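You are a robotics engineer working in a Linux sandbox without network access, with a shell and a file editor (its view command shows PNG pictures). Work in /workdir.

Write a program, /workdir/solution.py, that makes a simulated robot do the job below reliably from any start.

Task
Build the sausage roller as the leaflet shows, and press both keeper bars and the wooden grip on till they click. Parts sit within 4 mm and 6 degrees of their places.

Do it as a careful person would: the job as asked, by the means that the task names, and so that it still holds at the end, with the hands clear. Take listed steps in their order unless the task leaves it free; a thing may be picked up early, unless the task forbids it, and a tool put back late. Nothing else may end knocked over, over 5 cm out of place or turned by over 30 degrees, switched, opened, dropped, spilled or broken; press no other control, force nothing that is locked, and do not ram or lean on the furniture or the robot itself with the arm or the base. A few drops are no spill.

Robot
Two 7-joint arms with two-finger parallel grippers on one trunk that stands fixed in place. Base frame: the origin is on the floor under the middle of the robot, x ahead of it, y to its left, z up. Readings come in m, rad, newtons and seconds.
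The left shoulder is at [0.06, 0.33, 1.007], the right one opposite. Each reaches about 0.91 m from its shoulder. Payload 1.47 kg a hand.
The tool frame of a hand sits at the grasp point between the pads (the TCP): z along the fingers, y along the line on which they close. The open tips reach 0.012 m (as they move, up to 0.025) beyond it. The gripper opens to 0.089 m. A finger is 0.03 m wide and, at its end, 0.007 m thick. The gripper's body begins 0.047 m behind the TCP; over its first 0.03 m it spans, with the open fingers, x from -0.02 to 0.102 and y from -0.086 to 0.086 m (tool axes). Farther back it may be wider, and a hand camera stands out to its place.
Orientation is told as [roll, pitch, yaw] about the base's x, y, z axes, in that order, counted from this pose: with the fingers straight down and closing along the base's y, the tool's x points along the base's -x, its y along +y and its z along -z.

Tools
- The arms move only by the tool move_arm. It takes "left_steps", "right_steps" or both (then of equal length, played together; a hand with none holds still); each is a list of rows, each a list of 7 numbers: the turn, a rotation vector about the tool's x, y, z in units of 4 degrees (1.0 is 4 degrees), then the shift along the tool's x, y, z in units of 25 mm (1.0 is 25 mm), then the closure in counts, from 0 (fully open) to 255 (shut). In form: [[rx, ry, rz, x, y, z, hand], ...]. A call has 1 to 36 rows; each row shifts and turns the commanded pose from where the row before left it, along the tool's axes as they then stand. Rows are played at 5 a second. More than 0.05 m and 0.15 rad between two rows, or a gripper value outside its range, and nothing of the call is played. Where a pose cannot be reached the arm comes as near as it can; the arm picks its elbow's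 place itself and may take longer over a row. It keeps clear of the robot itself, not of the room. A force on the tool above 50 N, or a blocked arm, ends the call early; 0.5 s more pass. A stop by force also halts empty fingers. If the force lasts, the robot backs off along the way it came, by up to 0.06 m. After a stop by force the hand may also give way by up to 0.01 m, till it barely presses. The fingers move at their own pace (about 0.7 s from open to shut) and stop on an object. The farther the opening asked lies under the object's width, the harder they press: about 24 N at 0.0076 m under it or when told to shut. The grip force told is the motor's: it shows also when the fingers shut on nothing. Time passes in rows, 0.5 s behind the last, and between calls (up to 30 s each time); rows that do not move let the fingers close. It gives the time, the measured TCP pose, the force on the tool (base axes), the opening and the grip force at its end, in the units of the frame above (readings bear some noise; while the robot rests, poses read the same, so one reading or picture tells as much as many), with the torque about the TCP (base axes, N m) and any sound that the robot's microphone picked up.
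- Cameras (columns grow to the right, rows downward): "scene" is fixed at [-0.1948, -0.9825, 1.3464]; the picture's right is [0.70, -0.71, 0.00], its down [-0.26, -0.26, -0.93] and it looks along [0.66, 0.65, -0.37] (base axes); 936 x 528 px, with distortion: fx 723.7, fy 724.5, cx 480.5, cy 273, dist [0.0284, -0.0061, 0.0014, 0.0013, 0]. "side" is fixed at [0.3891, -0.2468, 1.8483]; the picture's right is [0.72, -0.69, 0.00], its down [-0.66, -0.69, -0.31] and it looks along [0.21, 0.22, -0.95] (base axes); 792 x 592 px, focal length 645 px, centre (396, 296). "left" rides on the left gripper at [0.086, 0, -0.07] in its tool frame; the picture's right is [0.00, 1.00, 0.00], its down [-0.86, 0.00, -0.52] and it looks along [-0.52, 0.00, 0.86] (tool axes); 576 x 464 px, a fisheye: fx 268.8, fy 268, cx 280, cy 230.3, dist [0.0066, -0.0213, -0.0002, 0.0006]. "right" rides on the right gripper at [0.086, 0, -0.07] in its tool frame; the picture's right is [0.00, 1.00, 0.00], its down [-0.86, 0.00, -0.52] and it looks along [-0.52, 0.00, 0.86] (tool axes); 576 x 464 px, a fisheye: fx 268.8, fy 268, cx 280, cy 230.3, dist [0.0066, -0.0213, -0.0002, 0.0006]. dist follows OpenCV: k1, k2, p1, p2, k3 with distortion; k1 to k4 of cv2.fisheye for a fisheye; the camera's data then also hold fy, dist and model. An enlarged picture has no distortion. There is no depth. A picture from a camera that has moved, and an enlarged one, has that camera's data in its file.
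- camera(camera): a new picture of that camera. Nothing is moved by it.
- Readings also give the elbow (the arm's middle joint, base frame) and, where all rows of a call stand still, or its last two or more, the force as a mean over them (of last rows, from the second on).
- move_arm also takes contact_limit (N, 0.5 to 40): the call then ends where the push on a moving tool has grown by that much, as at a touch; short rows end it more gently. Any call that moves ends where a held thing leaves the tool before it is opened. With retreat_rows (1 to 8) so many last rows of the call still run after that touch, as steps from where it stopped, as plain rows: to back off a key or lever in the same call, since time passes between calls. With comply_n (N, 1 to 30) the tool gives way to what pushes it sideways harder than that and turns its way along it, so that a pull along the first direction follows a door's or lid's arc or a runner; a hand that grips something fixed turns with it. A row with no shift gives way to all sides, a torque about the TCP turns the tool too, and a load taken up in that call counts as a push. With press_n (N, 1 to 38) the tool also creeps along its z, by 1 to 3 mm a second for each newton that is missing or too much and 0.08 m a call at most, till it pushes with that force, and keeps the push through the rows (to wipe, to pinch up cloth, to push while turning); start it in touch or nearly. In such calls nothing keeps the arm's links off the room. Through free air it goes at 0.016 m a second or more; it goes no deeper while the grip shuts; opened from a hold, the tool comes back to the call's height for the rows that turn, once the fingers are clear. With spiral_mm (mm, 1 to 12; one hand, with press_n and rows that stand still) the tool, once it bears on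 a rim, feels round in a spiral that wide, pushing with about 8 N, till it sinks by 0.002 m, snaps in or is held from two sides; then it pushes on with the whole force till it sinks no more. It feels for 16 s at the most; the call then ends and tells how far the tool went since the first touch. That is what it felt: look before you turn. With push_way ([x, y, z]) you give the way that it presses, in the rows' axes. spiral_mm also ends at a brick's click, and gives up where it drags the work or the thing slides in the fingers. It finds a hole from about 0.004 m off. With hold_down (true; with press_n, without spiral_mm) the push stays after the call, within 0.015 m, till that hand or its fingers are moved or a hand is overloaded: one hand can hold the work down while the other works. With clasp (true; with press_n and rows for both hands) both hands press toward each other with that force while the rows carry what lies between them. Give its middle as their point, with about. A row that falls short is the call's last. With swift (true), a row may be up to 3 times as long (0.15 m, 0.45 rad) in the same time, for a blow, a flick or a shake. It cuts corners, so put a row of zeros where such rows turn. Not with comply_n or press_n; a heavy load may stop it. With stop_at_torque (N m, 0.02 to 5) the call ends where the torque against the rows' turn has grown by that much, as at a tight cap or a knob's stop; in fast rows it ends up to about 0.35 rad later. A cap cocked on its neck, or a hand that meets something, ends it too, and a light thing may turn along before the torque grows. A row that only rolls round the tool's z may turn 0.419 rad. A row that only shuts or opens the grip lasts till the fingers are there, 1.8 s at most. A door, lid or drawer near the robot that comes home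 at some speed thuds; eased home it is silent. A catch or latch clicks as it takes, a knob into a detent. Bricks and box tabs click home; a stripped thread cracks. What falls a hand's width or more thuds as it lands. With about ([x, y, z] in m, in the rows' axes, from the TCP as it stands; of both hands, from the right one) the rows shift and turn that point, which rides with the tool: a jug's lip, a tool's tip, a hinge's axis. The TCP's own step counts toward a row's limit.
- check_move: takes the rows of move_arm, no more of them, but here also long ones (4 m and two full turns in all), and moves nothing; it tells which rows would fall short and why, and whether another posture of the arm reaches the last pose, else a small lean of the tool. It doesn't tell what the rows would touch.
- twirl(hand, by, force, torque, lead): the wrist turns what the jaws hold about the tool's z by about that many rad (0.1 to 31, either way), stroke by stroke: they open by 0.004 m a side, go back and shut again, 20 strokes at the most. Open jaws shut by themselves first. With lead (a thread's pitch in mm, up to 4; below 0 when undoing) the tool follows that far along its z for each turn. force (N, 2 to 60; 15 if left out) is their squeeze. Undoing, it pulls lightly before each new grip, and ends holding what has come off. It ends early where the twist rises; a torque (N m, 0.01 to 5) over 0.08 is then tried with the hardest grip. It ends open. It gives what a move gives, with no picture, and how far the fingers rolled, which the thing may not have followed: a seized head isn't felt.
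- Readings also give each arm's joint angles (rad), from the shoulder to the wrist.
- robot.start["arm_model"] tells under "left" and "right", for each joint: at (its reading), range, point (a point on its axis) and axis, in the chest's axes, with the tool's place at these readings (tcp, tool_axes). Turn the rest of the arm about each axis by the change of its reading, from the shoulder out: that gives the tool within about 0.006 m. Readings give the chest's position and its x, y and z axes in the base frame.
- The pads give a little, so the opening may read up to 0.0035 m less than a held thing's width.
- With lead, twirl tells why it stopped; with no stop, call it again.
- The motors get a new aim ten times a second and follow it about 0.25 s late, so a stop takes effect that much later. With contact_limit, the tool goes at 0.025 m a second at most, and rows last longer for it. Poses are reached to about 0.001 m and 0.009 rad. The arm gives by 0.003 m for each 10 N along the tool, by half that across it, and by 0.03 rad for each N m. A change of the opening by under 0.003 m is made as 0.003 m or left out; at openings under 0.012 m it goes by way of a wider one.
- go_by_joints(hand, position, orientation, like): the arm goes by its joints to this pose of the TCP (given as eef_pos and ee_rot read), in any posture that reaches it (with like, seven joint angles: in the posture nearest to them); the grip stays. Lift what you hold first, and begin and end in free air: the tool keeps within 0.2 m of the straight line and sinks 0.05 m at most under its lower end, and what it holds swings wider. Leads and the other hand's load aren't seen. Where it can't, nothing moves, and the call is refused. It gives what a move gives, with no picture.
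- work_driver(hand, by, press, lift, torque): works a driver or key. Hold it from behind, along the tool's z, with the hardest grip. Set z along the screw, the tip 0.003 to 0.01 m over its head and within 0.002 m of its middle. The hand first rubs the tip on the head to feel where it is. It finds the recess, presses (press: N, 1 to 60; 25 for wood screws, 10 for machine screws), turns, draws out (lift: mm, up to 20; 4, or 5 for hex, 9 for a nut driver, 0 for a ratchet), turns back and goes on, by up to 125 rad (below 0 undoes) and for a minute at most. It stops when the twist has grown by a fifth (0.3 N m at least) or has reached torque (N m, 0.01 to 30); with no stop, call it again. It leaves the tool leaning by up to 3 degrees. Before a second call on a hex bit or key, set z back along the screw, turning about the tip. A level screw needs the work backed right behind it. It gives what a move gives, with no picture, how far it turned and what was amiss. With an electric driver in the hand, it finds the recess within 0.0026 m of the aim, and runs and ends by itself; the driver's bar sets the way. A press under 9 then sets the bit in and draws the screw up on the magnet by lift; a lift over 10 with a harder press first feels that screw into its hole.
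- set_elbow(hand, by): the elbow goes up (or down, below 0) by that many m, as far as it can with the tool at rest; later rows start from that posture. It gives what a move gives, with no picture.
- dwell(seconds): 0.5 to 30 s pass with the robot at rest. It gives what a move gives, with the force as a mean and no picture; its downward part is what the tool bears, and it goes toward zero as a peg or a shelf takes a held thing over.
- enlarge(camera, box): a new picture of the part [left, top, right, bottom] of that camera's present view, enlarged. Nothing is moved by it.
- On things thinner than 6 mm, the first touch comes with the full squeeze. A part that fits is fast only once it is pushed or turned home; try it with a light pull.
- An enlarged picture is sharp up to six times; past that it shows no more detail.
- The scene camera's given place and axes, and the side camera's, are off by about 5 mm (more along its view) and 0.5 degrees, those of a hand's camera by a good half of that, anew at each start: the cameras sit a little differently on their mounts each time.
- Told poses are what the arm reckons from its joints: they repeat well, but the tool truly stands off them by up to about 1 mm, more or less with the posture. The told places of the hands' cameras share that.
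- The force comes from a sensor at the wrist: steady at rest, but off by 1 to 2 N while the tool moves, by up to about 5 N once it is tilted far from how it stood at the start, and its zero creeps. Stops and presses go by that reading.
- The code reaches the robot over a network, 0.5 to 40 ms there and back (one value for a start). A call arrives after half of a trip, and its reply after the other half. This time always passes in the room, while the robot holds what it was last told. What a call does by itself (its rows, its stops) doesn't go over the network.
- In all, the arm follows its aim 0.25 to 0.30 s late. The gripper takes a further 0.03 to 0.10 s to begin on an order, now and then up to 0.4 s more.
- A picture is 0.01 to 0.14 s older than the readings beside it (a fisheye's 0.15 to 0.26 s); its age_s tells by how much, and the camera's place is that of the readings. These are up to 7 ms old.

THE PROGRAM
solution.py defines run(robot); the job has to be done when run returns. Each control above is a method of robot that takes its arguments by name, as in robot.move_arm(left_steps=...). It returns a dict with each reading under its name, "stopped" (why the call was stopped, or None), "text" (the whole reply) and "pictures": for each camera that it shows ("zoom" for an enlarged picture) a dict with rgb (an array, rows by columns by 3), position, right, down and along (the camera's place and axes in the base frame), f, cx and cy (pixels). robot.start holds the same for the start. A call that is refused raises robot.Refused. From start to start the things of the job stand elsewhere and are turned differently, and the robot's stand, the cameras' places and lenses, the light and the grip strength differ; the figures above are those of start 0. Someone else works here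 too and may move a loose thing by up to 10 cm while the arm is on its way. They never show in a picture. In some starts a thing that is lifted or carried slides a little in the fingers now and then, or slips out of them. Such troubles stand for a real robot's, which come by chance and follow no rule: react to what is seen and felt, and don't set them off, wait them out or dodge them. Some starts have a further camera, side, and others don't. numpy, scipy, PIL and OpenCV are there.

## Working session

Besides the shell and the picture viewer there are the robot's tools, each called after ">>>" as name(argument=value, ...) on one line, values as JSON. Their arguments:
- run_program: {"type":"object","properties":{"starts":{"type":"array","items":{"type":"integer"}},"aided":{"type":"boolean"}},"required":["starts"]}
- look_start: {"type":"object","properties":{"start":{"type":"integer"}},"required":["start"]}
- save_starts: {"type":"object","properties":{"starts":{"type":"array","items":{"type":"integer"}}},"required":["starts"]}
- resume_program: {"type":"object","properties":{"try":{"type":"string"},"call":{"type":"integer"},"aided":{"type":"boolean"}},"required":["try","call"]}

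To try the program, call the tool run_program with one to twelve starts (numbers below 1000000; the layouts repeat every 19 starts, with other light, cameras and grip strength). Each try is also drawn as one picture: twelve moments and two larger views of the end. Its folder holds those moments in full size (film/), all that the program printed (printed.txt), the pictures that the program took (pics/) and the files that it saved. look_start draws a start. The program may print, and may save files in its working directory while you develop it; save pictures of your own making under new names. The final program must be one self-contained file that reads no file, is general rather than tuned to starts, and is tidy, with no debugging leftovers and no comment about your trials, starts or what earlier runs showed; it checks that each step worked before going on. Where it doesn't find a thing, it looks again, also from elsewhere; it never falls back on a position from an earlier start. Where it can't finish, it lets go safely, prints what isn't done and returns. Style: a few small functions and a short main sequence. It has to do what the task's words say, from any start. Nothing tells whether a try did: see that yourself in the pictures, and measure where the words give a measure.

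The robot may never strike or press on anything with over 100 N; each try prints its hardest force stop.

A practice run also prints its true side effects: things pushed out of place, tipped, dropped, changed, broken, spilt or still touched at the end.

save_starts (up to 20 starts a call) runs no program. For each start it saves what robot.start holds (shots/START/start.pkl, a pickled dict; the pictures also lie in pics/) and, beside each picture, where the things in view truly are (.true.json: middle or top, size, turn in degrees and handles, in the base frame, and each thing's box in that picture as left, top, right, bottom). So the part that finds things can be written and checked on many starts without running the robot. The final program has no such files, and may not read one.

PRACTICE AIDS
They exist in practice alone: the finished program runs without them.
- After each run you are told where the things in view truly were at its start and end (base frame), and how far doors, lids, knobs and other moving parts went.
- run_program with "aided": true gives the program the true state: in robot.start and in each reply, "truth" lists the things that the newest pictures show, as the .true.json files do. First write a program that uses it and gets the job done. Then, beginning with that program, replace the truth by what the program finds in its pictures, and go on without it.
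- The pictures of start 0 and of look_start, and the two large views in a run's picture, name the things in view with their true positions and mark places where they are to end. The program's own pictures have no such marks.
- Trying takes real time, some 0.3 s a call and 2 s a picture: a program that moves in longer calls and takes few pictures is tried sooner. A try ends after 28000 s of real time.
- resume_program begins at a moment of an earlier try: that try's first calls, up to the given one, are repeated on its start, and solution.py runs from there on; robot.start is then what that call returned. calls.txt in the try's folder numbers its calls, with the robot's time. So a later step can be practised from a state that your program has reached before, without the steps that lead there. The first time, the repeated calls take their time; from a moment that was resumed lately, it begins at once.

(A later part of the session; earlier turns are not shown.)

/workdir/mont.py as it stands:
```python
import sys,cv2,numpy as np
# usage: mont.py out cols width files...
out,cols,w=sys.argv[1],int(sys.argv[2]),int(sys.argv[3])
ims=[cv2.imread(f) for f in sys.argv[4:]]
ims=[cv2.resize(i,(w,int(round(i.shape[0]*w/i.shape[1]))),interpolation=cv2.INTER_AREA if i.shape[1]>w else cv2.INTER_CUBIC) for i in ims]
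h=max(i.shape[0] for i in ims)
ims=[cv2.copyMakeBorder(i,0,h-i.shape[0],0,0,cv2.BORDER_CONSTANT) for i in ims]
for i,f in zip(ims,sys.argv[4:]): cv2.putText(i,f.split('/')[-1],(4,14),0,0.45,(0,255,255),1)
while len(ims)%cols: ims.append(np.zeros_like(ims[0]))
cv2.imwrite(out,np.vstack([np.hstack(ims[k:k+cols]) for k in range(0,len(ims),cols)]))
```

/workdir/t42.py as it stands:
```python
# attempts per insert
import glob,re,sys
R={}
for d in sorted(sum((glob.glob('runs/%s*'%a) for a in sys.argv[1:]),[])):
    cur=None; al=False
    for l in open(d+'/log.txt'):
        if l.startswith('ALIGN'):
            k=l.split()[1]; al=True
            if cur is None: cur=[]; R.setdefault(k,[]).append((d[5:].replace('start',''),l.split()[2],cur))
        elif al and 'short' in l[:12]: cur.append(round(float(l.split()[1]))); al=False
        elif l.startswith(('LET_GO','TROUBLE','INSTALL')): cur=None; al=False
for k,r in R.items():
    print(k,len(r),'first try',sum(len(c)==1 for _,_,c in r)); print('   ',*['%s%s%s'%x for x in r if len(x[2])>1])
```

>>> run_program(starts=[110,114,115,116,117,118,119,120,121,122,123,124], aided=true)

```text
start 110: the program ran to its end; ended at 2292 s after 1026 calls; force stops 0; side effects: none; picture: runs/032_start110/film.png
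truly, at the start (base frame, m): sausage roller frame middle [0.655, -0.025, 0.767], turned -89.0 degrees; notched side rail middle [0.645, 0.393, 0.764], turned 7.0 degrees; notched side rail middle [0.65, 0.348, 0.764], turned 7.0 degrees; steel roller middle [0.558, -0.349, 0.755], turned -84.0 degrees; steel roller middle [0.609, -0.343, 0.755], turned -84.0 degrees; steel roller middle [0.661, -0.337, 0.755], turned -84.0 degrees; steel roller middle [0.713, -0.331, 0.755], turned -84.0 degrees; steel roller middle [0.904, -0.36, 0.751], turned -90.0 degrees; black keeper bar middle [0.656, 0.303, 0.751], turned -83.0 degrees; black keeper bar middle [0.661, 0.259, 0.751], turned -83.0 degrees; wooden roller grip middle [0.592, 0.212, 0.757], turned 122.0 degrees; roller rail tray middle [0.656, 0.3, 0.751], turned -83.0 degrees
truly, at the end (base frame, m): sausage roller frame middle [0.656, -0.025, 0.767], turned -89.0 degrees; notched side rail middle [0.656, -0.081, 0.765], turned 1.0 degrees; notched side rail middle [0.654, 0.083, 0.765], turned 1.0 degrees; steel roller middle [0.735, 0.002, 0.776], turned 91.0 degrees; steel roller middle [0.695, 0.001, 0.776], turned 91.0 degrees; steel roller middle [0.655, 0.001, 0.776], turned 91.0 degrees; steel roller middle [0.615, 0.0, 0.776], turned 91.0 degrees; steel roller middle [0.817, -0.355, 0.751], turned -90.0 degrees; black keeper bar middle [0.656, 0.302, 0.751], turned -83.0 degrees; black keeper bar middle [0.662, 0.257, 0.751], turned -83.0 degrees; wooden roller grip middle [0.593, 0.21, 0.757], turned 122.0 degrees; roller tray middle [0.656, -0.337, 0.747], turned -84.0 degrees; roller rail tray middle [0.656, 0.298, 0.751], turned -83.0 degrees
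Looking again: a roller is not where it was seen
Looking again: the grasp missed a roller
Looking again: the grasp missed a roller
Looking again: something is in the way of a roller
Not fitted: roller, bar, bar, grip.
calls 1026 cpu 2222

start 114: the program ran to its end; ended at 615 s after 381 calls; force stops 0; side effects: none; picture: runs/032_start114/film.png
truly, at the start (base frame, m): sausage roller frame middle [0.663, 0.014, 0.767], turned -101.0 degrees; notched side rail middle [0.64, 0.432, 0.764], turned 0.0 degrees; notched side rail middle [0.64, 0.387, 0.764], turned 0.0 degrees; steel roller middle [0.559, -0.356, 0.755], turned -82.0 degrees; steel roller middle [0.611, -0.349, 0.755], turned -82.0 degrees; steel roller middle [0.662, -0.341, 0.755], turned -82.0 degrees; steel roller middle [0.714, -0.334, 0.755], turned -82.0 degrees; steel roller middle [0.852, -0.415, 0.751], turned 78.0 degrees; black keeper bar middle [0.64, 0.342, 0.751], turned -90.0 degrees; black keeper bar middle [0.641, 0.297, 0.751], turned -90.0 degrees; wooden roller grip middle [0.618, 0.235, 0.758], turned 168.0 degrees; roller rail tray middle [0.64, 0.339, 0.751], turned -90.0 degrees
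truly, at the end (base frame, m): sausage roller frame middle [0.663, 0.014, 0.767], turned -101.0 degrees; notched side rail middle [0.653, -0.041, 0.765], turned -11.0 degrees; notched side rail middle [0.683, 0.12, 0.765], turned -11.0 degrees; steel roller middle [0.747, 0.025, 0.776], turned 80.0 degrees; steel roller middle [0.707, 0.033, 0.776], turned 80.0 degrees; steel roller middle [0.669, 0.04, 0.776], turned 80.0 degrees; steel roller middle [0.629, 0.047, 0.776], turned 80.0 degrees; steel roller middle [0.589, 0.054, 0.776], turned 80.0 degrees; black keeper bar middle [0.653, -0.041, 0.792], turned -100.0 degrees; black keeper bar middle [0.683, 0.12, 0.792], turned -101.0 degrees; wooden roller grip middle [0.644, -0.088, 0.779], turned 20.0 degrees; roller rail tray middle [0.641, 0.339, 0.751], turned -90.0 degrees; roller tray middle [0.658, -0.342, 0.747], turned -82.0 degrees
The sausage roller is built.
calls 381 cpu 173

start 115: the program ran to its end; ended at 793 s after 442 calls; force stops 0; side effects: none; picture: runs/032_start115/film.png
truly, at the start (base frame, m): sausage roller frame middle [0.651, 0.014, 0.767], turned 3.0 degrees; notched side rail middle [0.677, 0.405, 0.764], turned 1.0 degrees; notched side rail middle [0.678, 0.36, 0.764], turned 1.0 degrees; steel roller middle [0.556, -0.29, 0.755], turned -94.0 degrees; steel roller middle [0.608, -0.285, 0.755], turned -94.0 degrees; steel roller middle [0.66, -0.288, 0.755], turned -94.0 degrees; steel roller middle [0.712, -0.292, 0.755], turned -94.0 degrees; steel roller middle [0.882, -0.391, 0.751], turned 78.0 degrees; black keeper bar middle [0.678, 0.315, 0.751], turned -89.0 degrees; black keeper bar middle [0.679, 0.27, 0.751], turned -89.0 degrees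; wooden roller grip middle [0.642, 0.207, 0.758], turned -13.0 degrees; roller tray middle [0.66, -0.288, 0.747], turned -94.0 degrees
truly, at the end (base frame, m): sausage roller frame middle [0.651, 0.015, 0.767], turned 3.0 degrees; notched side rail middle [0.707, 0.018, 0.765], turned -87.0 degrees; notched side rail middle [0.544, 0.008, 0.765], turned -87.0 degrees; steel roller middle [0.621, 0.093, 0.776], turned -177.0 degrees; steel roller middle [0.623, 0.053, 0.776], turned -177.0 degrees; steel roller middle [0.625, 0.013, 0.776], turned -176.0 degrees; steel roller middle [0.628, -0.027, 0.776], turned -177.0 degrees; steel roller middle [0.631, -0.067, 0.776], turned 3.0 degrees; black keeper bar middle [0.707, 0.018, 0.792], turned -177.0 degrees; black keeper bar middle [0.543, 0.009, 0.792], turned -177.0 degrees; wooden roller grip middle [0.755, 0.02, 0.779], turned 73.0 degrees; roller tray middle [0.661, -0.289, 0.747], turned -94.0 degrees; roller rail tray middle [0.678, 0.312, 0.751], turned -89.0 degrees
Looking again: the left arm did not arrive (stopped in row 5 (left hand): the held thing left the tool; the commanded pose is now the measured one)
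The sausage roller is built.
calls 442 cpu 564

start 116: the program ran to its end; ended at 610 s after 376 calls; force stops 0; side effects: none; picture: runs/032_start116/film.png
truly, at the start (base frame, m): sausage roller frame middle [0.679, 0.036, 0.767], turned -93.0 degrees; notched side rail middle [0.668, 0.42, 0.764], turned 0.0 degrees; notched side rail middle [0.668, 0.375, 0.764], turned 0.0 degrees; steel roller middle [0.563, -0.275, 0.755], turned -95.0 degrees; steel roller middle [0.615, -0.28, 0.755], turned -95.0 degrees; steel roller middle [0.666, -0.285, 0.755], turned -95.0 degrees; steel roller middle [0.718, -0.29, 0.755], turned -95.0 degrees; steel roller middle [0.77, -0.295, 0.755], turned -95.0 degrees; black keeper bar middle [0.668, 0.33, 0.751], turned -90.0 degrees; black keeper bar middle [0.668, 0.285, 0.751], turned -90.0 degrees; wooden roller grip middle [0.571, 0.234, 0.757], turned 11.0 degrees; roller tray middle [0.667, -0.285, 0.747], turned -95.0 degrees; roller rail tray middle [0.668, 0.327, 0.751], turned -90.0 degrees
truly, at the end (base frame, m): sausage roller frame middle [0.679, 0.036, 0.767], turned -93.0 degrees; notched side rail middle [0.676, -0.02, 0.765], turned -3.0 degrees; notched side rail middle [0.684, 0.144, 0.765], turned -3.0 degrees; steel roller middle [0.76, 0.058, 0.776], turned -93.0 degrees; steel roller middle [0.72, 0.06, 0.776], turned -93.0 degrees; steel roller middle [0.68, 0.063, 0.776], turned -93.0 degrees; steel roller middle [0.64, 0.064, 0.776], turned -93.0 degrees; steel roller middle [0.6, 0.066, 0.776], turned -93.0 degrees; black keeper bar middle [0.676, -0.02, 0.792], turned -93.0 degrees; black keeper bar middle [0.684, 0.144, 0.792], turned -93.0 degrees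; wooden roller grip middle [0.674, -0.068, 0.779], turned 33.0 degrees; roller rail tray middle [0.668, 0.327, 0.751], turned -90.0 degrees; roller tray middle [0.672, -0.286, 0.747], turned -95.0 degrees
The sausage roller is built.
calls 376 cpu 183

start 117: the program ran to its end; ended at 694 s after 439 calls; force stops 0; side effects: none; picture: runs/032_start117/film.png
truly, at the start (base frame, m): sausage roller frame middle [0.66, -0.001, 0.767], turned 4.0 degrees; notched side rail middle [0.663, 0.425, 0.764], turned 4.0 degrees; notched side rail middle [0.666, 0.38, 0.764], turned 4.0 degrees; steel roller middle [0.558, -0.327, 0.755], turned -94.0 degrees; steel roller middle [0.61, -0.331, 0.755], turned -94.0 degrees; steel roller middle [0.662, -0.335, 0.755], turned -94.0 degrees; steel roller middle [0.714, -0.339, 0.755], turned -94.0 degrees; steel roller middle [0.765, -0.342, 0.755], turned -94.0 degrees; black keeper bar middle [0.669, 0.335, 0.751], turned -86.0 degrees; black keeper bar middle [0.672, 0.29, 0.751], turned -86.0 degrees; wooden roller grip middle [0.577, 0.229, 0.758], turned 27.0 degrees; roller rail tray middle [0.67, 0.332, 0.751], turned -86.0 degrees; roller tray middle [0.662, -0.335, 0.747], turned -94.0 degrees
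truly, at the end (base frame, m): sausage roller frame middle [0.66, -0.001, 0.767], turned 4.0 degrees; notched side rail middle [0.716, 0.003, 0.765], turned -86.0 degrees; notched side rail middle [0.552, -0.009, 0.765], turned -86.0 degrees; steel roller middle [0.628, 0.077, 0.776], turned -176.0 degrees; steel roller middle [0.631, 0.037, 0.776], turned -176.0 degrees; steel roller middle [0.634, -0.003, 0.776], turned -176.0 degrees; steel roller middle [0.638, -0.043, 0.776], turned 4.0 degrees; steel roller middle [0.64, -0.083, 0.776], turned 4.0 degrees; black keeper bar middle [0.716, 0.003, 0.792], turned -176.0 degrees; black keeper bar middle [0.552, -0.009, 0.792], turned -176.0 degrees; wooden roller grip middle [0.764, 0.007, 0.779], turned 51.0 degrees; roller tray middle [0.667, -0.335, 0.747], turned -94.0 degrees; roller rail tray middle [0.67, 0.332, 0.751], turned -86.0 degrees
Looking again: a part did not come up (stopped in row 4 (left hand): the held thing left the tool; the commanded pose is now the measured one)
The sausage roller is built.
calls 439 cpu 197

start 118: the program ran to its end; ended at 610 s after 377 calls; force stops 0; side effects: none; picture: runs/032_start118/film.png
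truly, at the start (base frame, m): sausage roller frame middle [0.665, -0.051, 0.767], turned -94.0 degrees; notched side rail middle [0.668, 0.383, 0.764], turned -1.0 degrees; notched side rail middle [0.668, 0.338, 0.764], turned -1.0 degrees; steel roller middle [0.558, -0.352, 0.755], turned -84.0 degrees; steel roller middle [0.61, -0.346, 0.755], turned -84.0 degrees; steel roller middle [0.662, -0.34, 0.755], turned -84.0 degrees; steel roller middle [0.713, -0.334, 0.755], turned -84.0 degrees; steel roller middle [0.765, -0.328, 0.755], turned -84.0 degrees; black keeper bar middle [0.667, 0.293, 0.751], turned -91.0 degrees; black keeper bar middle [0.667, 0.248, 0.751], turned -91.0 degrees; wooden roller grip middle [0.703, 0.195, 0.758], turned 138.0 degrees; roller rail tray middle [0.667, 0.29, 0.751], turned -91.0 degrees; roller tray middle [0.662, -0.34, 0.747], turned -84.0 degrees
truly, at the end (base frame, m): sausage roller frame middle [0.665, -0.051, 0.767], turned -94.0 degrees; notched side rail middle [0.672, 0.057, 0.765], turned -4.0 degrees; notched side rail middle [0.661, -0.107, 0.765], turned -4.0 degrees; steel roller middle [0.747, -0.031, 0.776], turned 86.0 degrees; steel roller middle [0.707, -0.028, 0.776], turned 86.0 degrees; steel roller middle [0.667, -0.025, 0.776], turned 86.0 degrees; steel roller middle [0.627, -0.023, 0.776], turned 86.0 degrees; steel roller middle [0.587, -0.02, 0.776], turned 86.0 degrees; black keeper bar middle [0.672, 0.056, 0.792], turned -94.0 degrees; black keeper bar middle [0.661, -0.107, 0.792], turned -94.0 degrees; wooden roller grip middle [0.658, -0.155, 0.779], turned -3.0 degrees; roller tray middle [0.664, -0.34, 0.747], turned -84.0 degrees; roller rail tray middle [0.667, 0.29,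 0.751], turned -91.0 degrees
The sausage roller is built.
calls 377 cpu 157

start 119: the program ran to its end; ended at 956 s after 558 calls; force stops 0; side effects: none; picture: runs/032_start119/film.png
truly, at the start (base frame, m): sausage roller frame middle [0.714, 0.001, 0.767], turned 84.0 degrees; notched side rail middle [0.701, 0.389, 0.764], turned 4.0 degrees; notched side rail middle [0.704, 0.344, 0.764], turned 4.0 degrees; steel roller middle [0.607, -0.276, 0.755], turned -92.0 degrees; steel roller middle [0.659, -0.277, 0.755], turned -92.0 degrees; steel roller middle [0.711, -0.279, 0.755], turned -92.0 degrees; steel roller middle [0.763, -0.281, 0.755], turned -92.0 degrees; steel roller middle [0.815, -0.283, 0.755], turned -92.0 degrees; black keeper bar middle [0.707, 0.299, 0.751], turned -86.0 degrees; black keeper bar middle [0.71, 0.254, 0.751], turned -86.0 degrees; wooden roller grip middle [0.605, 0.206, 0.758], turned 33.0 degrees
truly, at the end (base frame, m): sausage roller frame middle [0.714, 0.001, 0.767], turned 84.0 degrees; notched side rail middle [0.702, -0.106, 0.765], turned -6.0 degrees; notched side rail middle [0.72, 0.057, 0.765], turned -6.0 degrees; steel roller middle [0.791, -0.033, 0.776], turned -96.0 degrees; steel roller middle [0.751, -0.028, 0.776], turned -96.0 degrees; steel roller middle [0.711, -0.025, 0.776], turned -96.0 degrees; steel roller middle [0.672, -0.02, 0.776], turned -96.0 degrees; steel roller middle [0.631, -0.015, 0.776], turned -96.0 degrees; black keeper bar middle [0.702, -0.106, 0.792], turned -96.0 degrees; black keeper bar middle [0.72, 0.057, 0.792], turned -96.0 degrees; wooden roller grip middle [0.725, 0.105, 0.779], turned 39.0 degrees; roller rail tray middle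 [0.698, 0.295, 0.751], turned -86.0 degrees; roller tray middle [0.718, -0.28, 0.747], turned -92.0 degrees
Looking again: the right arm did not arrive (stopped in row 5 (right hand): the held thing left the tool; the commanded pose is now the measured one)
Looking again: the grasp missed a bar
Looking again: the grasp missed a bar
The sausage roller is built.
calls 558 cpu 409

start 120: the program ran to its end; ended at 682 s after 419 calls; force stops 0; side effects: none; picture: runs/032_start120/film.png
truly, at the start (base frame, m): sausage roller frame middle [0.681, 0.031, 0.767], turned -88.0 degrees; notched side rail middle [0.655, 0.493, 0.764], turned 2.0 degrees; notched side rail middle [0.656, 0.448, 0.764], turned 2.0 degrees; steel roller middle [0.56, -0.252, 0.755], turned -96.0 degrees; steel roller middle [0.612, -0.258, 0.755], turned -96.0 degrees; steel roller middle [0.663, -0.264, 0.755], turned -96.0 degrees; steel roller middle [0.715, -0.269, 0.755], turned -96.0 degrees; steel roller middle [0.767, -0.275, 0.755], turned -96.0 degrees; black keeper bar middle [0.658, 0.403, 0.751], turned -88.0 degrees; black keeper bar middle [0.659, 0.358, 0.751], turned -88.0 degrees; wooden roller grip middle [0.755, 0.196, 0.754], turned 176.0 degrees; roller tray middle [0.664, -0.264, 0.747], turned -96.0 degrees; roller rail tray middle [0.658, 0.4, 0.751], turned -88.0 degrees
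truly, at the end (base frame, m): sausage roller frame middle [0.681, 0.031, 0.767], turned -88.0 degrees; notched side rail middle [0.683, -0.025, 0.765], turned 2.0 degrees; notched side rail middle [0.677, 0.139, 0.765], turned 2.0 degrees; steel roller middle [0.76, 0.06, 0.776], turned -88.0 degrees; steel roller middle [0.72, 0.059, 0.776], turned -88.0 degrees; steel roller middle [0.68, 0.058, 0.776], turned -88.0 degrees; steel roller middle [0.64, 0.055, 0.776], turned -87.0 degrees; steel roller middle [0.601, 0.054, 0.776], turned -88.0 degrees; black keeper bar middle [0.684, -0.025, 0.792], turned -88.0 degrees; black keeper bar middle [0.677, 0.139, 0.792], turned -88.0 degrees; wooden roller grip middle [0.686, -0.073, 0.779], turned 28.0 degrees; roller rail tray middle [0.658, 0.4, 0.751], turned -88.0 degrees; roller tray middle [0.669, -0.264, 0.747], turned -97.0 degrees
Looking again: a part did not come up (stopped in row 4 (right hand): the held thing left the tool; the commanded pose is now the measured one)
The sausage roller is built.
calls 419 cpu 208

start 121: the program ran to its end; ended at 708 s after 423 calls; force stops 0; side effects: none; picture: runs/032_start121/film.png
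truly, at the start (base frame, m): sausage roller frame middle [0.636, 0.041, 0.767], turned 3.0 degrees; notched side rail middle [0.663, 0.443, 0.764], turned 4.0 degrees; notched side rail middle [0.666, 0.398, 0.764], turned 4.0 degrees; steel roller middle [0.569, -0.264, 0.755], turned -88.0 degrees; steel roller middle [0.621, -0.262, 0.755], turned -88.0 degrees; steel roller middle [0.673, -0.261, 0.755], turned -88.0 degrees; steel roller middle [0.725, -0.259, 0.755], turned -88.0 degrees; steel roller middle [0.777, -0.258, 0.755], turned -88.0 degrees; black keeper bar middle [0.669, 0.353, 0.751], turned -86.0 degrees; black keeper bar middle [0.672, 0.308, 0.751], turned -86.0 degrees; wooden roller grip middle [0.714, 0.26, 0.758], turned -126.0 degrees
truly, at the end (base frame, m): sausage roller frame middle [0.636, 0.041, 0.767], turned 3.0 degrees; notched side rail middle [0.692, 0.044, 0.765], turned -87.0 degrees; notched side rail middle [0.529, 0.036, 0.765], turned -87.0 degrees; steel roller middle [0.615, -0.04, 0.776], turned -177.0 degrees; steel roller middle [0.606, 0.12, 0.776], turned -177.0 degrees; steel roller middle [0.61, 0.08, 0.776], turned -177.0 degrees; steel roller middle [0.611, 0.04, 0.776], turned -177.0 degrees; steel roller middle [0.613, 0.0, 0.776], turned -177.0 degrees; black keeper bar middle [0.692, 0.044, 0.792], turned -177.0 degrees; black keeper bar middle [0.529, 0.036, 0.792], turned -177.0 degrees; wooden roller grip middle [0.74, 0.046, 0.779], turned 93.0 degrees; roller rail tray middle [0.669, 0.35, 0.751], turned -86.0 degrees; roller tray middle [0.675, -0.261, 0.747], turned -89.0 degrees; small grease cup middle [0.67, 0.288, 0.607], turned -90.0 degrees; camp grill knob middle [0.67, 0.411, 0.603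], turned -90.0 degrees; burner tube middle [0.673, -0.27, 0.597], turned -90.0 degrees
Looking again: a roller is out of reach
The sausage roller is built.
calls 423 cpu 241

start 122: the program ran to its end; ended at 786 s after 426 calls; force stops 0; side effects: none; picture: runs/032_start122/film.png
truly, at the start (base frame, m): sausage roller frame middle [0.654, -0.016, 0.767], turned 89.0 degrees; notched side rail middle [0.68, 0.403, 0.764], turned 0.0 degrees; notched side rail middle [0.68, 0.358, 0.764], turned 0.0 degrees; steel roller middle [0.568, -0.315, 0.755], turned -89.0 degrees; steel roller middle [0.62, -0.313, 0.755], turned -89.0 degrees; steel roller middle [0.672, -0.312, 0.755], turned -89.0 degrees; steel roller middle [0.724, -0.311, 0.755], turned -89.0 degrees; steel roller middle [0.776, -0.31, 0.755], turned -89.0 degrees; black keeper bar middle [0.68, 0.313, 0.751], turned -90.0 degrees; black keeper bar middle [0.68, 0.268, 0.751], turned -90.0 degrees; wooden roller grip middle [0.519, 0.184, 0.753], turned 172.0 degrees; roller rail tray middle [0.68, 0.31, 0.751], turned -90.0 degrees
truly, at the end (base frame, m): sausage roller frame middle [0.654, -0.016, 0.767], turned 89.0 degrees; notched side rail middle [0.655, 0.041, 0.765], turned -1.0 degrees; notched side rail middle [0.652, -0.123, 0.765], turned -1.0 degrees; steel roller middle [0.734, -0.042, 0.776], turned -91.0 degrees; steel roller middle [0.693, -0.041, 0.776], turned 89.0 degrees; steel roller middle [0.654, -0.04, 0.776], turned 89.0 degrees; steel roller middle [0.613, -0.039, 0.776], turned 89.0 degrees; steel roller middle [0.574, -0.039, 0.776], turned -91.0 degrees; black keeper bar middle [0.655, 0.041, 0.792], turned -91.0 degrees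; black keeper bar middle [0.652, -0.123, 0.792], turned -91.0 degrees; wooden roller grip middle [0.656, 0.089, 0.779], turned 29.0 degrees; roller tray middle [0.678, -0.312, 0.747], turned -89.0 degrees; roller rail tray middle [0.68, 0.31, 0.751], turned -90.0 degrees
The sausage roller is built.
calls 426 cpu 289

start 123: the program ran to its end; ended at 682 s after 424 calls; force stops 0; side effects: none; picture: runs/032_start123/film.png
truly, at the start (base frame, m): sausage roller frame middle [0.669, -0.015, 0.767], turned -87.0 degrees; notched side rail middle [0.664, 0.4, 0.764], turned 2.0 degrees; notched side rail middle [0.666, 0.355, 0.764], turned 2.0 degrees; steel roller middle [0.572, -0.323, 0.755], turned -88.0 degrees; steel roller middle [0.624, -0.321, 0.755], turned -88.0 degrees; steel roller middle [0.676, -0.32, 0.755], turned -88.0 degrees; steel roller middle [0.728, -0.318, 0.755], turned -88.0 degrees; steel roller middle [0.778, -0.289, 0.756], turned 91.0 degrees; black keeper bar middle [0.668, 0.31, 0.751], turned -88.0 degrees; black keeper bar middle [0.67, 0.265, 0.751], turned -88.0 degrees; wooden roller grip middle [0.724, 0.204, 0.758], turned -174.0 degrees; roller tray middle [0.676, -0.32, 0.747], turned -88.0 degrees; roller rail tray middle [0.668, 0.307, 0.751], turned -88.0 degrees
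truly, at the end (base frame, m): sausage roller frame middle [0.669, -0.015, 0.767], turned -87.0 degrees; notched side rail middle [0.671, -0.071, 0.765], turned 3.0 degrees; notched side rail middle [0.664, 0.092, 0.765], turned 3.0 degrees; steel roller middle [0.748, 0.015, 0.776], turned 93.0 degrees; steel roller middle [0.708, 0.013, 0.776], turned 92.0 degrees; steel roller middle [0.667, 0.011, 0.776], turned 92.0 degrees; steel roller middle [0.628, 0.009, 0.776], turned -87.0 degrees; steel roller middle [0.588, 0.008, 0.776], turned 93.0 degrees; black keeper bar middle [0.672, -0.071, 0.792], turned -87.0 degrees; black keeper bar middle [0.664, 0.093, 0.792], turned -87.0 degrees; wooden roller grip middle [0.674, -0.119, 0.779], turned 13.0 degrees; roller rail tray middle [0.668, 0.305, 0.751], turned -87.0 degrees; roller tray middle [0.675, -0.32, 0.747], turned -88.0 degrees
The sausage roller is built.
calls 424 cpu 191

start 124: the program ran to its end; ended at 769 s after 432 calls; force stops 0; side effects: none; picture: runs/032_start124/film.png
truly, at the start (base frame, m): sausage roller frame middle [0.685, -0.057, 0.767], turned 172.0 degrees; notched side rail middle [0.688, 0.367, 0.764], turned 3.0 degrees; notched side rail middle [0.69, 0.322, 0.764], turned 3.0 degrees; steel roller middle [0.621, -0.357, 0.755], turned -88.0 degrees; steel roller middle [0.673, -0.355, 0.755], turned -88.0 degrees; steel roller middle [0.725, -0.354, 0.755], turned -88.0 degrees; steel roller middle [0.777, -0.352, 0.755], turned -88.0 degrees; steel roller middle [0.829, -0.35, 0.755], turned -88.0 degrees; black keeper bar middle [0.692, 0.277, 0.751], turned -87.0 degrees; black keeper bar middle [0.694, 0.232, 0.751], turned -87.0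 degrees; wooden roller grip middle [0.696, 0.184, 0.777], turned -87.0 degrees
truly, at the end (base frame, m): sausage roller frame middle [0.657, -0.054, 0.767], turned 173.0 degrees; notched side rail middle [0.764, -0.068, 0.765], turned -97.0 degrees; notched side rail middle [0.601, -0.048, 0.765], turned -97.0 degrees; steel roller middle [0.692, 0.022, 0.776], turned -7.0 degrees; steel roller middle [0.688, -0.018, 0.776], turned -7.0 degrees; steel roller middle [0.683, -0.058, 0.776], turned -7.0 degrees; steel roller middle [0.679, -0.098, 0.776], turned -7.0 degrees; steel roller middle [0.672, -0.137, 0.776], turned -7.0 degrees; black keeper bar middle [0.764, -0.067, 0.792], turned 173.0 degrees; black keeper bar middle [0.601, -0.047, 0.792], turned 173.0 degrees; wooden roller grip middle [0.553, -0.042, 0.779], turned -111.0 degrees; roller rail tray middle [0.692, 0.274, 0.751], turned -87.0 degrees; roller tray middle [0.72, -0.354, 0.747], turned -88.0 degrees; camp grill knob middle [0.72, 0.375, 0.603], turned -90.0 degrees; camp grill knob middle [0.72, 0.311, 0.603], turned -90.0 degrees; burner tube middle [0.723, -0.37, 0.597], turned -90.0 degrees
The sausage roller is built.
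calls 432 cpu 598
```

```bash
cd /workdir; python sm.py 032_start110 | cut -c1-140 | head -90; cat vw.py st.py
```

```text
  #39 LOOSE 0 10 roller(557,-350,753|-5,0,96)0.74P roller(609,-344,753|-14,0,96)0.74P roller(661,-338,752|7,0,96)0.71P roller(713,-332,753|-
   PICK rail(644,391,763|0,0,7) #45 T(645,393,764|y7 t0)
   SHIFT roller(904,-361,750|0,0,89) #217
   SLIDE roller(904,-361,750|0,0,89) #217
  #249 LOOSE 6 4
   SHIFT roller(821,-361,750|0,0,89) #251
   SLIDE roller(821,-361,750|0,0,89) #251
   DRAG roller(821,-361,750|0,0,89) #251
  #277 LOOSE 6 4
   SHIFT roller(820,-360,750|0,0,89) #279
   SLIDE roller(820,-360,750|0,0,89) #279
   DRAG roller(820,-360,750|0,0,89) #279
  #306 LOOSE 6 4 roller(820,-360,749|0,0,89)0.66P
   SHIFT roller(820,-360,749|0,0,89) #308
   SLIDE roller(820,-360,749|0,0,89) #308
   DRAG roller(820,-360,749|0,0,89) #308
  #353 LOOSE 6 4 roller(819,-361,749|0,0,89)0.58P
   SHIFT roller(819,-361,749|0,0,89) #355
   SLIDE roller(819,-361,749|0,0,89) #355
   DRAG roller(819,-361,749|0,0,89) #355
  #448 LOOSE 6 4 roller(820,-360,750|0,0,90)0.52
   SHIFT roller(820,-360,750|0,0,90) #448
   SLIDE roller(820,-360,750|0,0,90) #448
   DRAG roller(820,-360,750|0,0,90) #448
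  #537 LOOSE 6 4 roller(791,-364,776|6,-2,98)0.65P
#542 a roller is not where it was seen
  #633 LOOSE 6 4 roller(812,-364,763|-2,7,85)0.60P
   PICK roller(812,-364,763|-2,7,85) #633 T(820,-359,751|y-90 t101)
#634 a roller cannot be grasped
   SHIFT roller(822,-360,751|24,0,89) #637
   SLIDE roller(822,-360,751|24,0,89) #637
   DRAG roller(822,-360,751|24,0,89) #637
  #732 LOOSE 6 4 roller(792,-363,782|0,-3,102)0.62P
   PICK roller(792,-363,782|0,-3,102) #732 T(817,-354,751|y-90 t146)
#739 the grasp missed a roller
  #823 LOOSE 6 4 roller(813,-358,756|12,2,88)0.73P
   PICK roller(813,-358,756|12,2,88) #823 T(817,-354,751|y-90 t146)
#824 a roller cannot be grasped
   SHIFT roller(819,-355,750|19,0,90) #827
   SLIDE roller(819,-355,750|19,0,90) #827
   DRAG roller(819,-355,750|19,0,90) #827
  #918 LOOSE 6 4 roller(789,-362,776|6,-18,109)0.62P
   PICK roller(789,-362,776|6,-18,109) #918 T(821,-355,751|y-90 t169)
#926 the grasp missed a roller
  #1014 LOOSE 6 4 roller(795,-363,772|-8,0,98)0.58P
   PICK roller(795,-363,772|-8,0,98) #1014 T(821,-355,751|y-90 t169)
#1020 something is in the way of a roller
# usage: vw.py run_dir cols width n n n ... : pictures with all fits that used them
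from dv import *
import subprocess
def loadv(d,n):
    p=pickle.load(open(f'{d}/v{n:03d}.pkl','rb')); v=View(p,p['mount'],[(hand_shape(p['width'],False),p['T'])]+[(SHAPES[k],T) for k,T in p['screens'] if k in SHAPES]); v.n=n; return v
if __name__=='__main__':
    import os; os.system('rm -f tmp/m.png')
    fs=[]; d=None
    for a in sys.argv[3:]:
        if '_' in a: d='runs/'+a; fits=pickle.load(open(d+'/fits.pkl','rb')); continue
        raw=a.endswith('r'); n=int(a.rstrip('r')); v=loadv(d,n); th=[Thing(k,T) for ns,k,T0,T in fits if n in ns and not raw][-3:]
        if len(th)>1: v.screens=v.screens[:1]
        f=f'tmp/{d[-7:]}_{a}.png'; draw(v,th,f,1 if v.image.shape[0]>500 else 1.25); fs.append(f)
    subprocess.run(['python','mont.py','tmp/m.png',sys.argv[1],sys.argv[2],*fs],check=True); print('ok')
from dv import *
def bench_of(run, n):
    s = pickle.load(open(f'runs/{run}/state{n:03d}.pkl','rb'))
    b = Bench(Fake(int(run.split('start')[1]) % 19))
    b.frame = Thing('frame', s['frame'], LYING); b.trays=[Thing(k,T) for k,T in s['trays']]
    b.loose=[Thing(k,T,d,sc) for k,T,d,sc in s['loose']]; b.filled=list(s['filled'])
    for a,m in zip(b.arms,s['mounts']): a.mount=m
    b.truth=s['truth']
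    return b
def P(T): return '(%.1f,%.1f,%.1f|%.1f,%.1f,%.1f)' % (*T[:3, 3], *Rotation.from_matrix(T[:3, :3]).as_euler('xyz', degrees=True))
def TT(T): return '(%.1f,%.1f,%.1f|%.1f,%.1f,%.1f)' % (*T[:3, 3], *angles_of(T))
```

```bash
cd /workdir && awk '/INSTALL roller #217/,/SHIFT.*#279/' runs/032_start110/log.txt | grep -v 'detect\|    fit\|evidence' | cut -c1-190 | head -75
```

```text
INSTALL roller #217
SHIFT roller(904.8,-361.4,750.5|0.1,-0.1,89.8) #217
SLIDE roller(904.8,-361.4,750.5|0.1,-0.1,89.8) #217
PICK roller(904.8,-361.4,750.5|0.1,-0.1,89.8) #217
  #218 t388 r n36 (862.3,-361.6,808.5|-34.8,-0.2,89.6) w26.6 F[ 0.1 -0.2  0.1] q6,60,-13,66,27,20,71    
    locate [219, 220, 221] roller (903.9,-360.3,750.8|0.2,-0.0,89.7) from (904.8,-361.4,750.5|0.1,-0.1,89.8) 0.82 
  #222 t398 r n4 (870.5,-360.1,797.2|-34.8,-0.2,89.6) w26.6 F[0.1 0.2 0.3] q6,64,-13,61,26,21,72 conta8   
  #223 t401 r n16 (888.3,-360.6,772.1|-34.8,-0.2,89.6) w26.6 F[-0.4 -0.1  0.2] q4,72,-14,49,25,24,75 conta5 stopped in row 15 (right hand): TOUCH  
    short 3.6
  #224 t403 r n2 (888.4,-360.6,772.4|-34.9,-0.2,89.6) w21.2 F[ 0.  -0.2  0.3] q4,72,-14,49,25,24,75    
  #225 t409 r n28 (824.9,-359.5,772.3|-34.8,-0.2,89.6) w21.2 F[-0.8 -0.5  0.1] q6,56,-8,79,29,10,66 conta20   
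LET_GO 26.2 #225
  #226 t410 r n2 (825.4,-359.9,773.0|-35.0,-0.2,89.6) w25.9 F[0.  0.5 2.2] q6,56,-8,79,29,10,66    
  #227 t412 r n8 (799.1,-360.2,809.1|-34.8,-0.2,89.6) w25.6 F[-0.1 -0.5  0.1] q6,47,-8,89,30,9,64    
WITHDRAW #227
  #228 t412 l n1 (571.4,350.5,980.4|-0.3,24.8,179.9) w88.9 F[-0.2  1.  -0.2] q0,-7,-1,132,0,30,-3    
  #229 t413 r n1 (799.1,-360.2,809.1|-34.8,-0.2,89.6) w25.6 F[-0.1 -0.3  0.1] q6,47,-8,89,30,9,64    
LET_GO 33.6 #229
  #230 t414 r n2 (799.1,-360.2,809.1|-34.8,-0.2,89.6) w32.8 F[-0.1 -0.4  0.3] q6,47,-8,89,30,9,64    
  #231 t416 r n8 (773.3,-359.9,845.8|-34.8,-0.2,89.6) w32.8 F[-0.3  0.1  0.1] q8,39,-10,97,30,10,64    
  #232 t417 r n2 (773.4,-359.4,890.0|-34.8,-0.2,89.6) w32.8 F[ 0.1 -0.5 -0.2] q11,34,-14,97,28,15,67    
  #233 t423 r n24 (571.6,-350.3,980.0|0.4,25.2,-179.6) w88.6 F[-0.2 -0.6 -0.1] q6,-7,-8,132,0,29,-2    
SURVEY #233
  #236 t429 l n12 (557.4,44.2,959.2|-0.2,24.9,150.1) w88.9 F[-0.2  1.2  0. ] q15,5,14,121,-3,28,2    
    refit [237] frame (656.2,0.3,740.0|0.1,0.1,-89.4) moved [ 0.11 -0.05  0.03  0.07  0.11  0.02] 0.72
    refit [237] frame (656.3,0.2,739.7|-0.1,0.1,-89.4) moved [-0.38 -0.62 -0.33 -0.08  0.09 -0.04] 0.72
REVIEW_ROLLERS #237
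SCAN #241
  #242 t436 l n12 (571.5,349.9,980.0|0.1,25.1,179.7) w88.9 F[-0.3  1.3 -0.6] q0,-7,-1,132,2,29,-4    
    locate [244] roller (625.9,252.5,755.0|0.0,0.0,8.2) from (627.3,251.0,755.1|-0.0,0.0,7.2) 0.36 
    locate [245] roller (479.9,311.5,750.7|-0.1,0.1,71.4) from (488.2,314.4,751.0|-0.0,0.0,73.2) 0.32 
    locate [246] bar (661.3,256.2,751.3|-0.0,-0.1,7.2) from (661.9,256.6,750.9|0.0,0.0,7.1) 0.95 
    locate [247] bar (655.7,300.7,751.3|-0.0,-0.1,7.2) from (656.3,301.3,751.0|0.0,0.0,7.1) 0.95 
    locate [248] grip (592.5,209.4,757.4|-0.3,-3.5,34.7) from (593.2,210.0,757.2|-0.0,-3.1,34.6) 0.65 
SCAN #248
  #249 t450 r n4 (571.8,-350.2,979.9|0.0,24.8,-179.7) w88.6 F[-0.4 -0.2 -0.1] q6,-7,-8,132,0,30,-2    
    locate [251] roller (821.0,-361.3,750.4|-0.1,0.1,89.3) from (821.3,-360.8,750.9|0.0,0.0,90.2) 0.82 
LOOSE [1, 0, 6, 5, 4, 3] roller(821.0,-361.3,750.4|-0.1,0.1,89.3)0.82 bar(661.3,256.2,751.3|-0.0,-0.1,7.2)0.95 bar(655.7,300.7,751.3|-0.0,-0.1,7.2)0.95 grip(592.5,209.4,757.4|-0.3,-3.5,34.7)
INSTALL roller #251
SHIFT roller(821.0,-361.3,750.4|-0.1,0.1,89.3) #251
SLIDE roller(821.0,-361.3,750.4|-0.1,0.1,89.3) #251
DRAG roller(821.0,-361.3,750.4|-0.1,0.1,89.3) #251
  #252 t484 r n14 (825.4,-361.7,822.0|0.1,20.2,-179.8) w0.0 F[-0.3 -0.5  0.2] q0,56,-5,62,8,41,-6    
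  #253 t488 r n16 (826.6,-361.6,790.1|0.1,20.1,-179.8) w0.0 F[-0.4  0.   0.9] q0,59,-5,62,8,38,-6 conta3 stopped in row 16 (right hand): TOUCH  
    short 4.9
  #254 t491 r n13 (842.3,-361.3,768.5|0.1,20.3,-179.8) w0.0 F[-1.3 -0.3  3.6] q0,66,-5,52,7,40,-6 press5 push_[-0.34383700856284716, -0.001878057438782635, 0.9390274673526909]   
  #255 t493 r n11 (841.5,-361.2,809.7|0.1,20.2,-179.8) w0.0 F[-0.1 -0.1  0.3] q0,62,-5,53,7,44,-6    
WITHDRAW #255
  #256 t494 l n1 (571.6,349.7,980.0|0.1,25.1,179.7) w88.9 F[-0.3  1.2 -0.3] q0,-7,-1,132,2,29,-4    
  #257 t495 r n1 (841.5,-361.2,809.7|0.1,20.2,-179.8) w0.0 F[ 0.1 -0.1  0.2] q0,62,-5,53,7,44,-6    
LET_GO 8.0 #257
  #258 t496 r n2 (841.5,-361.2,809.7|0.1,20.2,-179.8) w7.9 F[-0.1  0.   0.3] q0,62,-5,53,7,44,-6    
  #259 t498 r n8 (825.4,-361.1,852.1|0.1,20.2,-179.8) w7.9 F[-0.7 -0.1 -0.1] q0,53,-5,61,7,44,-6    
  #260 t499 r n2 (825.6,-361.3,890.3|0.1,20.2,-179.8) w7.9 F[-0.1 -0.2  0. ] q0,51,-5,59,6,48,-5    
  #261 t502 r n11 (571.5,-350.3,979.4|-0.2,25.0,-179.9) w88.6 F[-0.1 -0.4 -0.1] q4,-7,-7,132,0,30,-3    
SURVEY #261
  #264 t509 l n12 (557.3,43.2,960.8|-0.1,25.0,149.9) w88.9 F[-0.1  1.2 -0.4] q15,5,14,121,-2,28,1    
    refit [265] frame (656.2,0.3,739.7|-0.1,0.1,-89.4) moved [ 0.03 -0.07 -0.27 -0.09  0.13  0.02] 0.71
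    refit [265] frame (656.2,0.3,739.7|-0.1,0.1,-89.4) moved [-0.03 -0.01 -0.29 -0.09  0.12 -0.07] 0.71
REVIEW_ROLLERS #265
SCAN #269
  #270 t517 l n12 (571.9,350.8,979.5|0.2,25.2,-179.9) w88.9 F[-0.4  0.9 -0.4] q0,-7,-1,132,2,30,-4    
    locate [272] roller (625.8,252.4,755.0|-0.0,-0.0,8.2) from (627.0,251.1,755.0|0.0,-0.0,7.2) 0.33 
    locate [273] roller (484.9,318.5,751.3|0.1,0.1,75.9) from (486.2,311.8,751.0|-0.0,-0.0,74.3) 0.34 
    locate [274] bar (661.4,256.2,751.1|0.0,-0.0,7.2) from (661.9,256.6,751.0|0.0,0.0,7.1) 0.95 
    locate [275] bar (655.8,300.8,751.5|0.0,0.1,7.1) from (656.1,301.3,751.0|0.0,0.0,7.1) 0.94 
    locate [276] grip (592.4,209.1,756.8|0.3,-3.5,34.7) from (593.0,209.9,757.2|-0.0,-3.1,34.3) 0.67 
SCAN #276
  #277 t532 r n4 (571.5,-350.1,980.4|-0.2,25.0,-179.9) w88.6 F[-0.5 -0.6  0. ] q4,-7,-7,132,0,30,-3    
    locate [279] roller (820.8,-360.9,750.4|0.1,-0.1,89.9) from (821.1,-360.2,750.9|-0.0,-0.0,90.6) 0.81 
LOOSE [1, 0, 6, 5, 4, 3] roller(820.8,-360.9,750.4|0.1,-0.1,89.9)0.74 bar(661.4,256.2,751.1|0.0,-0.0,7.2)0.95 bar(655.8,300.8,751.5|0.0,0.1,7.1)0.94 grip(592.4,209.1,756.8|0.3,-3.5,34.7)0.67
INSTALL roller #279
SHIFT roller(820.8,-360.9,750.4|0.1,-0.1,89.9) #279
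```

```bash
cd /workdir && for s in 115 117 119 120 121; do echo == $s; python sm.py 032_start$s | cut -c1-130 | grep -v PRESS_HOME; done; python t42.py 032
```

```text
== 115
  #39 LOOSE 0 10 roller(554,-290,753|-9,0,85)0.71P roller(710,-293,755|11,1,85)0.69P roller(606,-285,753|-6,0,85)0.68P roller(658,
   PICK rail(676,404,763|0,0,0) #45 T(677,405,764|y1 t0)
   SHIFT roller(880,-392,750|0,0,77) #226
   SLIDE roller(880,-392,750|0,0,77) #226
  #259 LOOSE 6 4
   HAND_OVER #378
#380 the left arm did not arrive (stopped in row 5 (left hand): the held thing left the tool; the commanded
  #391 LOOSE 9 1
   PICK grip(654,203,756|0,-3,174) #393 T(655,204,757|y73 t86)
   HAND_OVER #399
   PICK grip(640,199,850|-9,-44,-92) #404 T(640,200,850|y100 t44)
== 117
  #43 LOOSE 0 10 roller(766,-342,753|-2,0,85)0.81P roller(714,-338,752|5,0,85)0.79P roller(662,-334,752|5,1,85)0.78P roller(610,-3
   PICK rail(664,424,763|0,0,3) #49 T(663,425,764|y4 t0)
#278 a part did not come up (stopped in row 4 (left hand): the held thing left the tool; the commanded pose
  #294 LOOSE 7 3
   PICK bar(669,336,751|0,0,3) #298 T(668,336,751|y-86 t0)
   HAND_OVER #394
== 119
  #53 LOOSE 0 10
   PICK rail(701,388,763|0,0,3) #53 T(701,389,764|y4 t0)
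#122 the right arm did not arrive (stopped in row 5 (right hand): the held thing left the tool; the command
  #140 LOOSE 2 8 bar(709,256,758|10,-2,4)0.84P
   PICK roller(608,-272,754|0,0,87) #146 T(609,-272,755|y-92 t8)
#297 the grasp missed a bar
  #362 LOOSE 7 3 bar(707,299,756|0,2,3)0.90P bar(650,-114,809|-3,2,173)0.84P
   PICK bar(650,-114,809|-3,2,173) #362 T(710,256,751|y-86 t0)
#370 the grasp missed a bar
  #404 LOOSE 7 3 bar(703,255,752|14,2,5)0.91P
   PICK bar(703,255,752|14,2,5) #404 T(710,256,751|y-86 t0)
#405 a bar cannot be grasped
   PICK bar(706,298,751|0,0,3) #408 T(707,299,751|y-86 t0)
   SHIFT bar(714,259,746|16,1,4) #446
   SLIDE bar(714,259,746|16,1,4) #446
   DRAG bar(714,259,746|16,1,4) #446
  #461 LOOSE 8 2
   HAND_OVER #515
== 120
  #41 LOOSE 0 10 roller(767,-274,753|0,0,83)0.73P roller(663,-263,751|5,-1,83)0.73P roller(559,-251,754|1,1,84)0.72P roller(611,-2
   PICK rail(654,492,763|0,0,1) #47 T(655,493,764|y2 t0)
#229 a part did not come up (stopped in row 4 (right hand): the held thing left the tool; the commanded pos
  #252 LOOSE 6 4
   PICK roller(771,-274,754|0,0,83) #254 T(771,-275,755|y-96 t14)
   HAND_OVER #371
== 121
  #57 LOOSE 0 10 roller(943,81,750|0,0,5)0.47
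   PICK rail(662,441,763|0,0,3) #57 T(663,443,764|y4 t0)
   SHIFT roller(943,81,750|0,0,5) #224
   SLIDE roller(943,81,750|0,0,5) #224
   DRAG roller(943,81,750|0,0,5) #224
#224 a roller is out of reach
  #247 LOOSE 6 4 roller(570,-264,751|-11,-2,91)0.76P
   PICK roller(570,-264,751|-11,-2,91) #249 T(571,-263,755|y-89 t3)
   HAND_OVER #380
rail 24 first try 24
   
roller 59 first try 59
   
bar 22 first try 21
    032_123#273[11, 10, 12]
grip 11 first try 11
   
```

```bash
cd /workdir && awk '/SURVEY/{c++} c==1' runs/032_start121/log.txt | awk '/LOOSE/{exit} /SCAN/{s=1} s' | grep -v '    fit\|evidence' | grep 'SCAN\|roller' | cut -c1-200 | head -40
```

```text
SCAN #28
    detect 30 roller [0] (626,327,755|165)0.49 (668,457,755|14)0.48 (621,454,755|173)0.48 (655,401,755|-176)0.46 (634,354,755|4)0.46
    locate [33] roller (632.2,333.0,755.3|-0.1,-0.1,170.4) from (625.6,326.6,755.0|0.0,-0.0,165.3) 0.31 
    locate [34] roller (633.1,353.1,755.3|0.1,0.1,3.9) from (634.2,353.7,755.0|0.0,-0.0,3.7) 0.32 
SCAN #37
    detect 39 roller [0] (726,-259,755|91)0.66 (622,-262,755|91)0.66 (673,-261,755|92)0.66 (771,-258,755|91)0.60 (556,-287,755|82)0.56 (795,-280,755|105)0.53 (599,-177,755|12)0.51
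    locate [40] roller (725.5,-260.4,754.9|-0.1,-0.1,91.6) from (726.0,-259.3,754.8|-0.0,0.0,91.2) 0.74 
    locate [41] roller (621.4,-263.0,754.3|0.1,-0.1,91.5) from (621.6,-261.7,754.9|-0.0,0.0,90.9) 0.77 
    locate [42] roller (673.5,-261.6,754.9|0.1,0.1,91.5) from (673.0,-260.6,754.8|0.0,0.0,91.6) 0.76 
    locate [43] roller (777.6,-258.8,754.9|-0.1,-0.0,91.5) from (771.3,-258.1,754.9|0.0,0.0,90.9) 0.76 
    locate [44] roller (555.2,-290.5,755.0|-0.0,0.0,81.8) from (555.7,-286.6,755.0|-0.0,-0.0,81.9) 0.36 
    locate [45] roller (508.9,-215.4,751.3|-0.1,-0.1,43.7) from (512.7,-213.4,751.0|-0.0,0.0,43.0) 0.35 
    locate [46] roller (830.4,-118.6,751.3|0.1,0.1,79.4) from (833.4,-123.1,751.0|-0.0,-0.0,77.9) 0.37 
    locate [47] roller (809.6,-153.0,754.7|0.1,-0.1,-1.3) from (804.5,-149.9,754.9|-0.0,0.0,0.7) 0.45 
SCAN #47
    detect 49 roller [0] (668,215,751|5)0.52 (814,-118,751|58)0.51 (887,29,751|102)0.50 (861,33,751|80)0.49 (935,90,751|10)0.48 (832,-133,751|77)0.47 (838,-3,751|99)0.46
    locate [50] roller (660.9,216.3,750.7|-0.1,0.1,3.9) from (668.3,214.6,751.0|0.0,-0.0,4.8) 0.32 
    locate [51] roller (894.0,37.6,765.7|-2.4,2.9,82.8) from (887.0,29.2,751.1|0.0,0.0,101.8) 0.49 P
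    locate [52] roller (856.4,35.8,750.6|0.1,-0.1,73.8) from (861.1,33.1,750.9|0.0,-0.0,80.5) 0.38 
    locate [53] roller (943.0,81.0,750.7|0.1,-0.1,5.4) from (935.1,89.5,751.0|0.0,0.0,10.1) 0.47 
    locate [54] roller (829.3,-126.2,751.0|0.0,-0.0,75.0) from (831.8,-132.8,751.0|-0.0,-0.0,76.7) 0.32 
    locate [55] roller (831.9,-10.4,750.7|-0.1,0.1,89.9) from (838.0,-3.0,751.0|0.0,0.0,98.7) 0.26 
```

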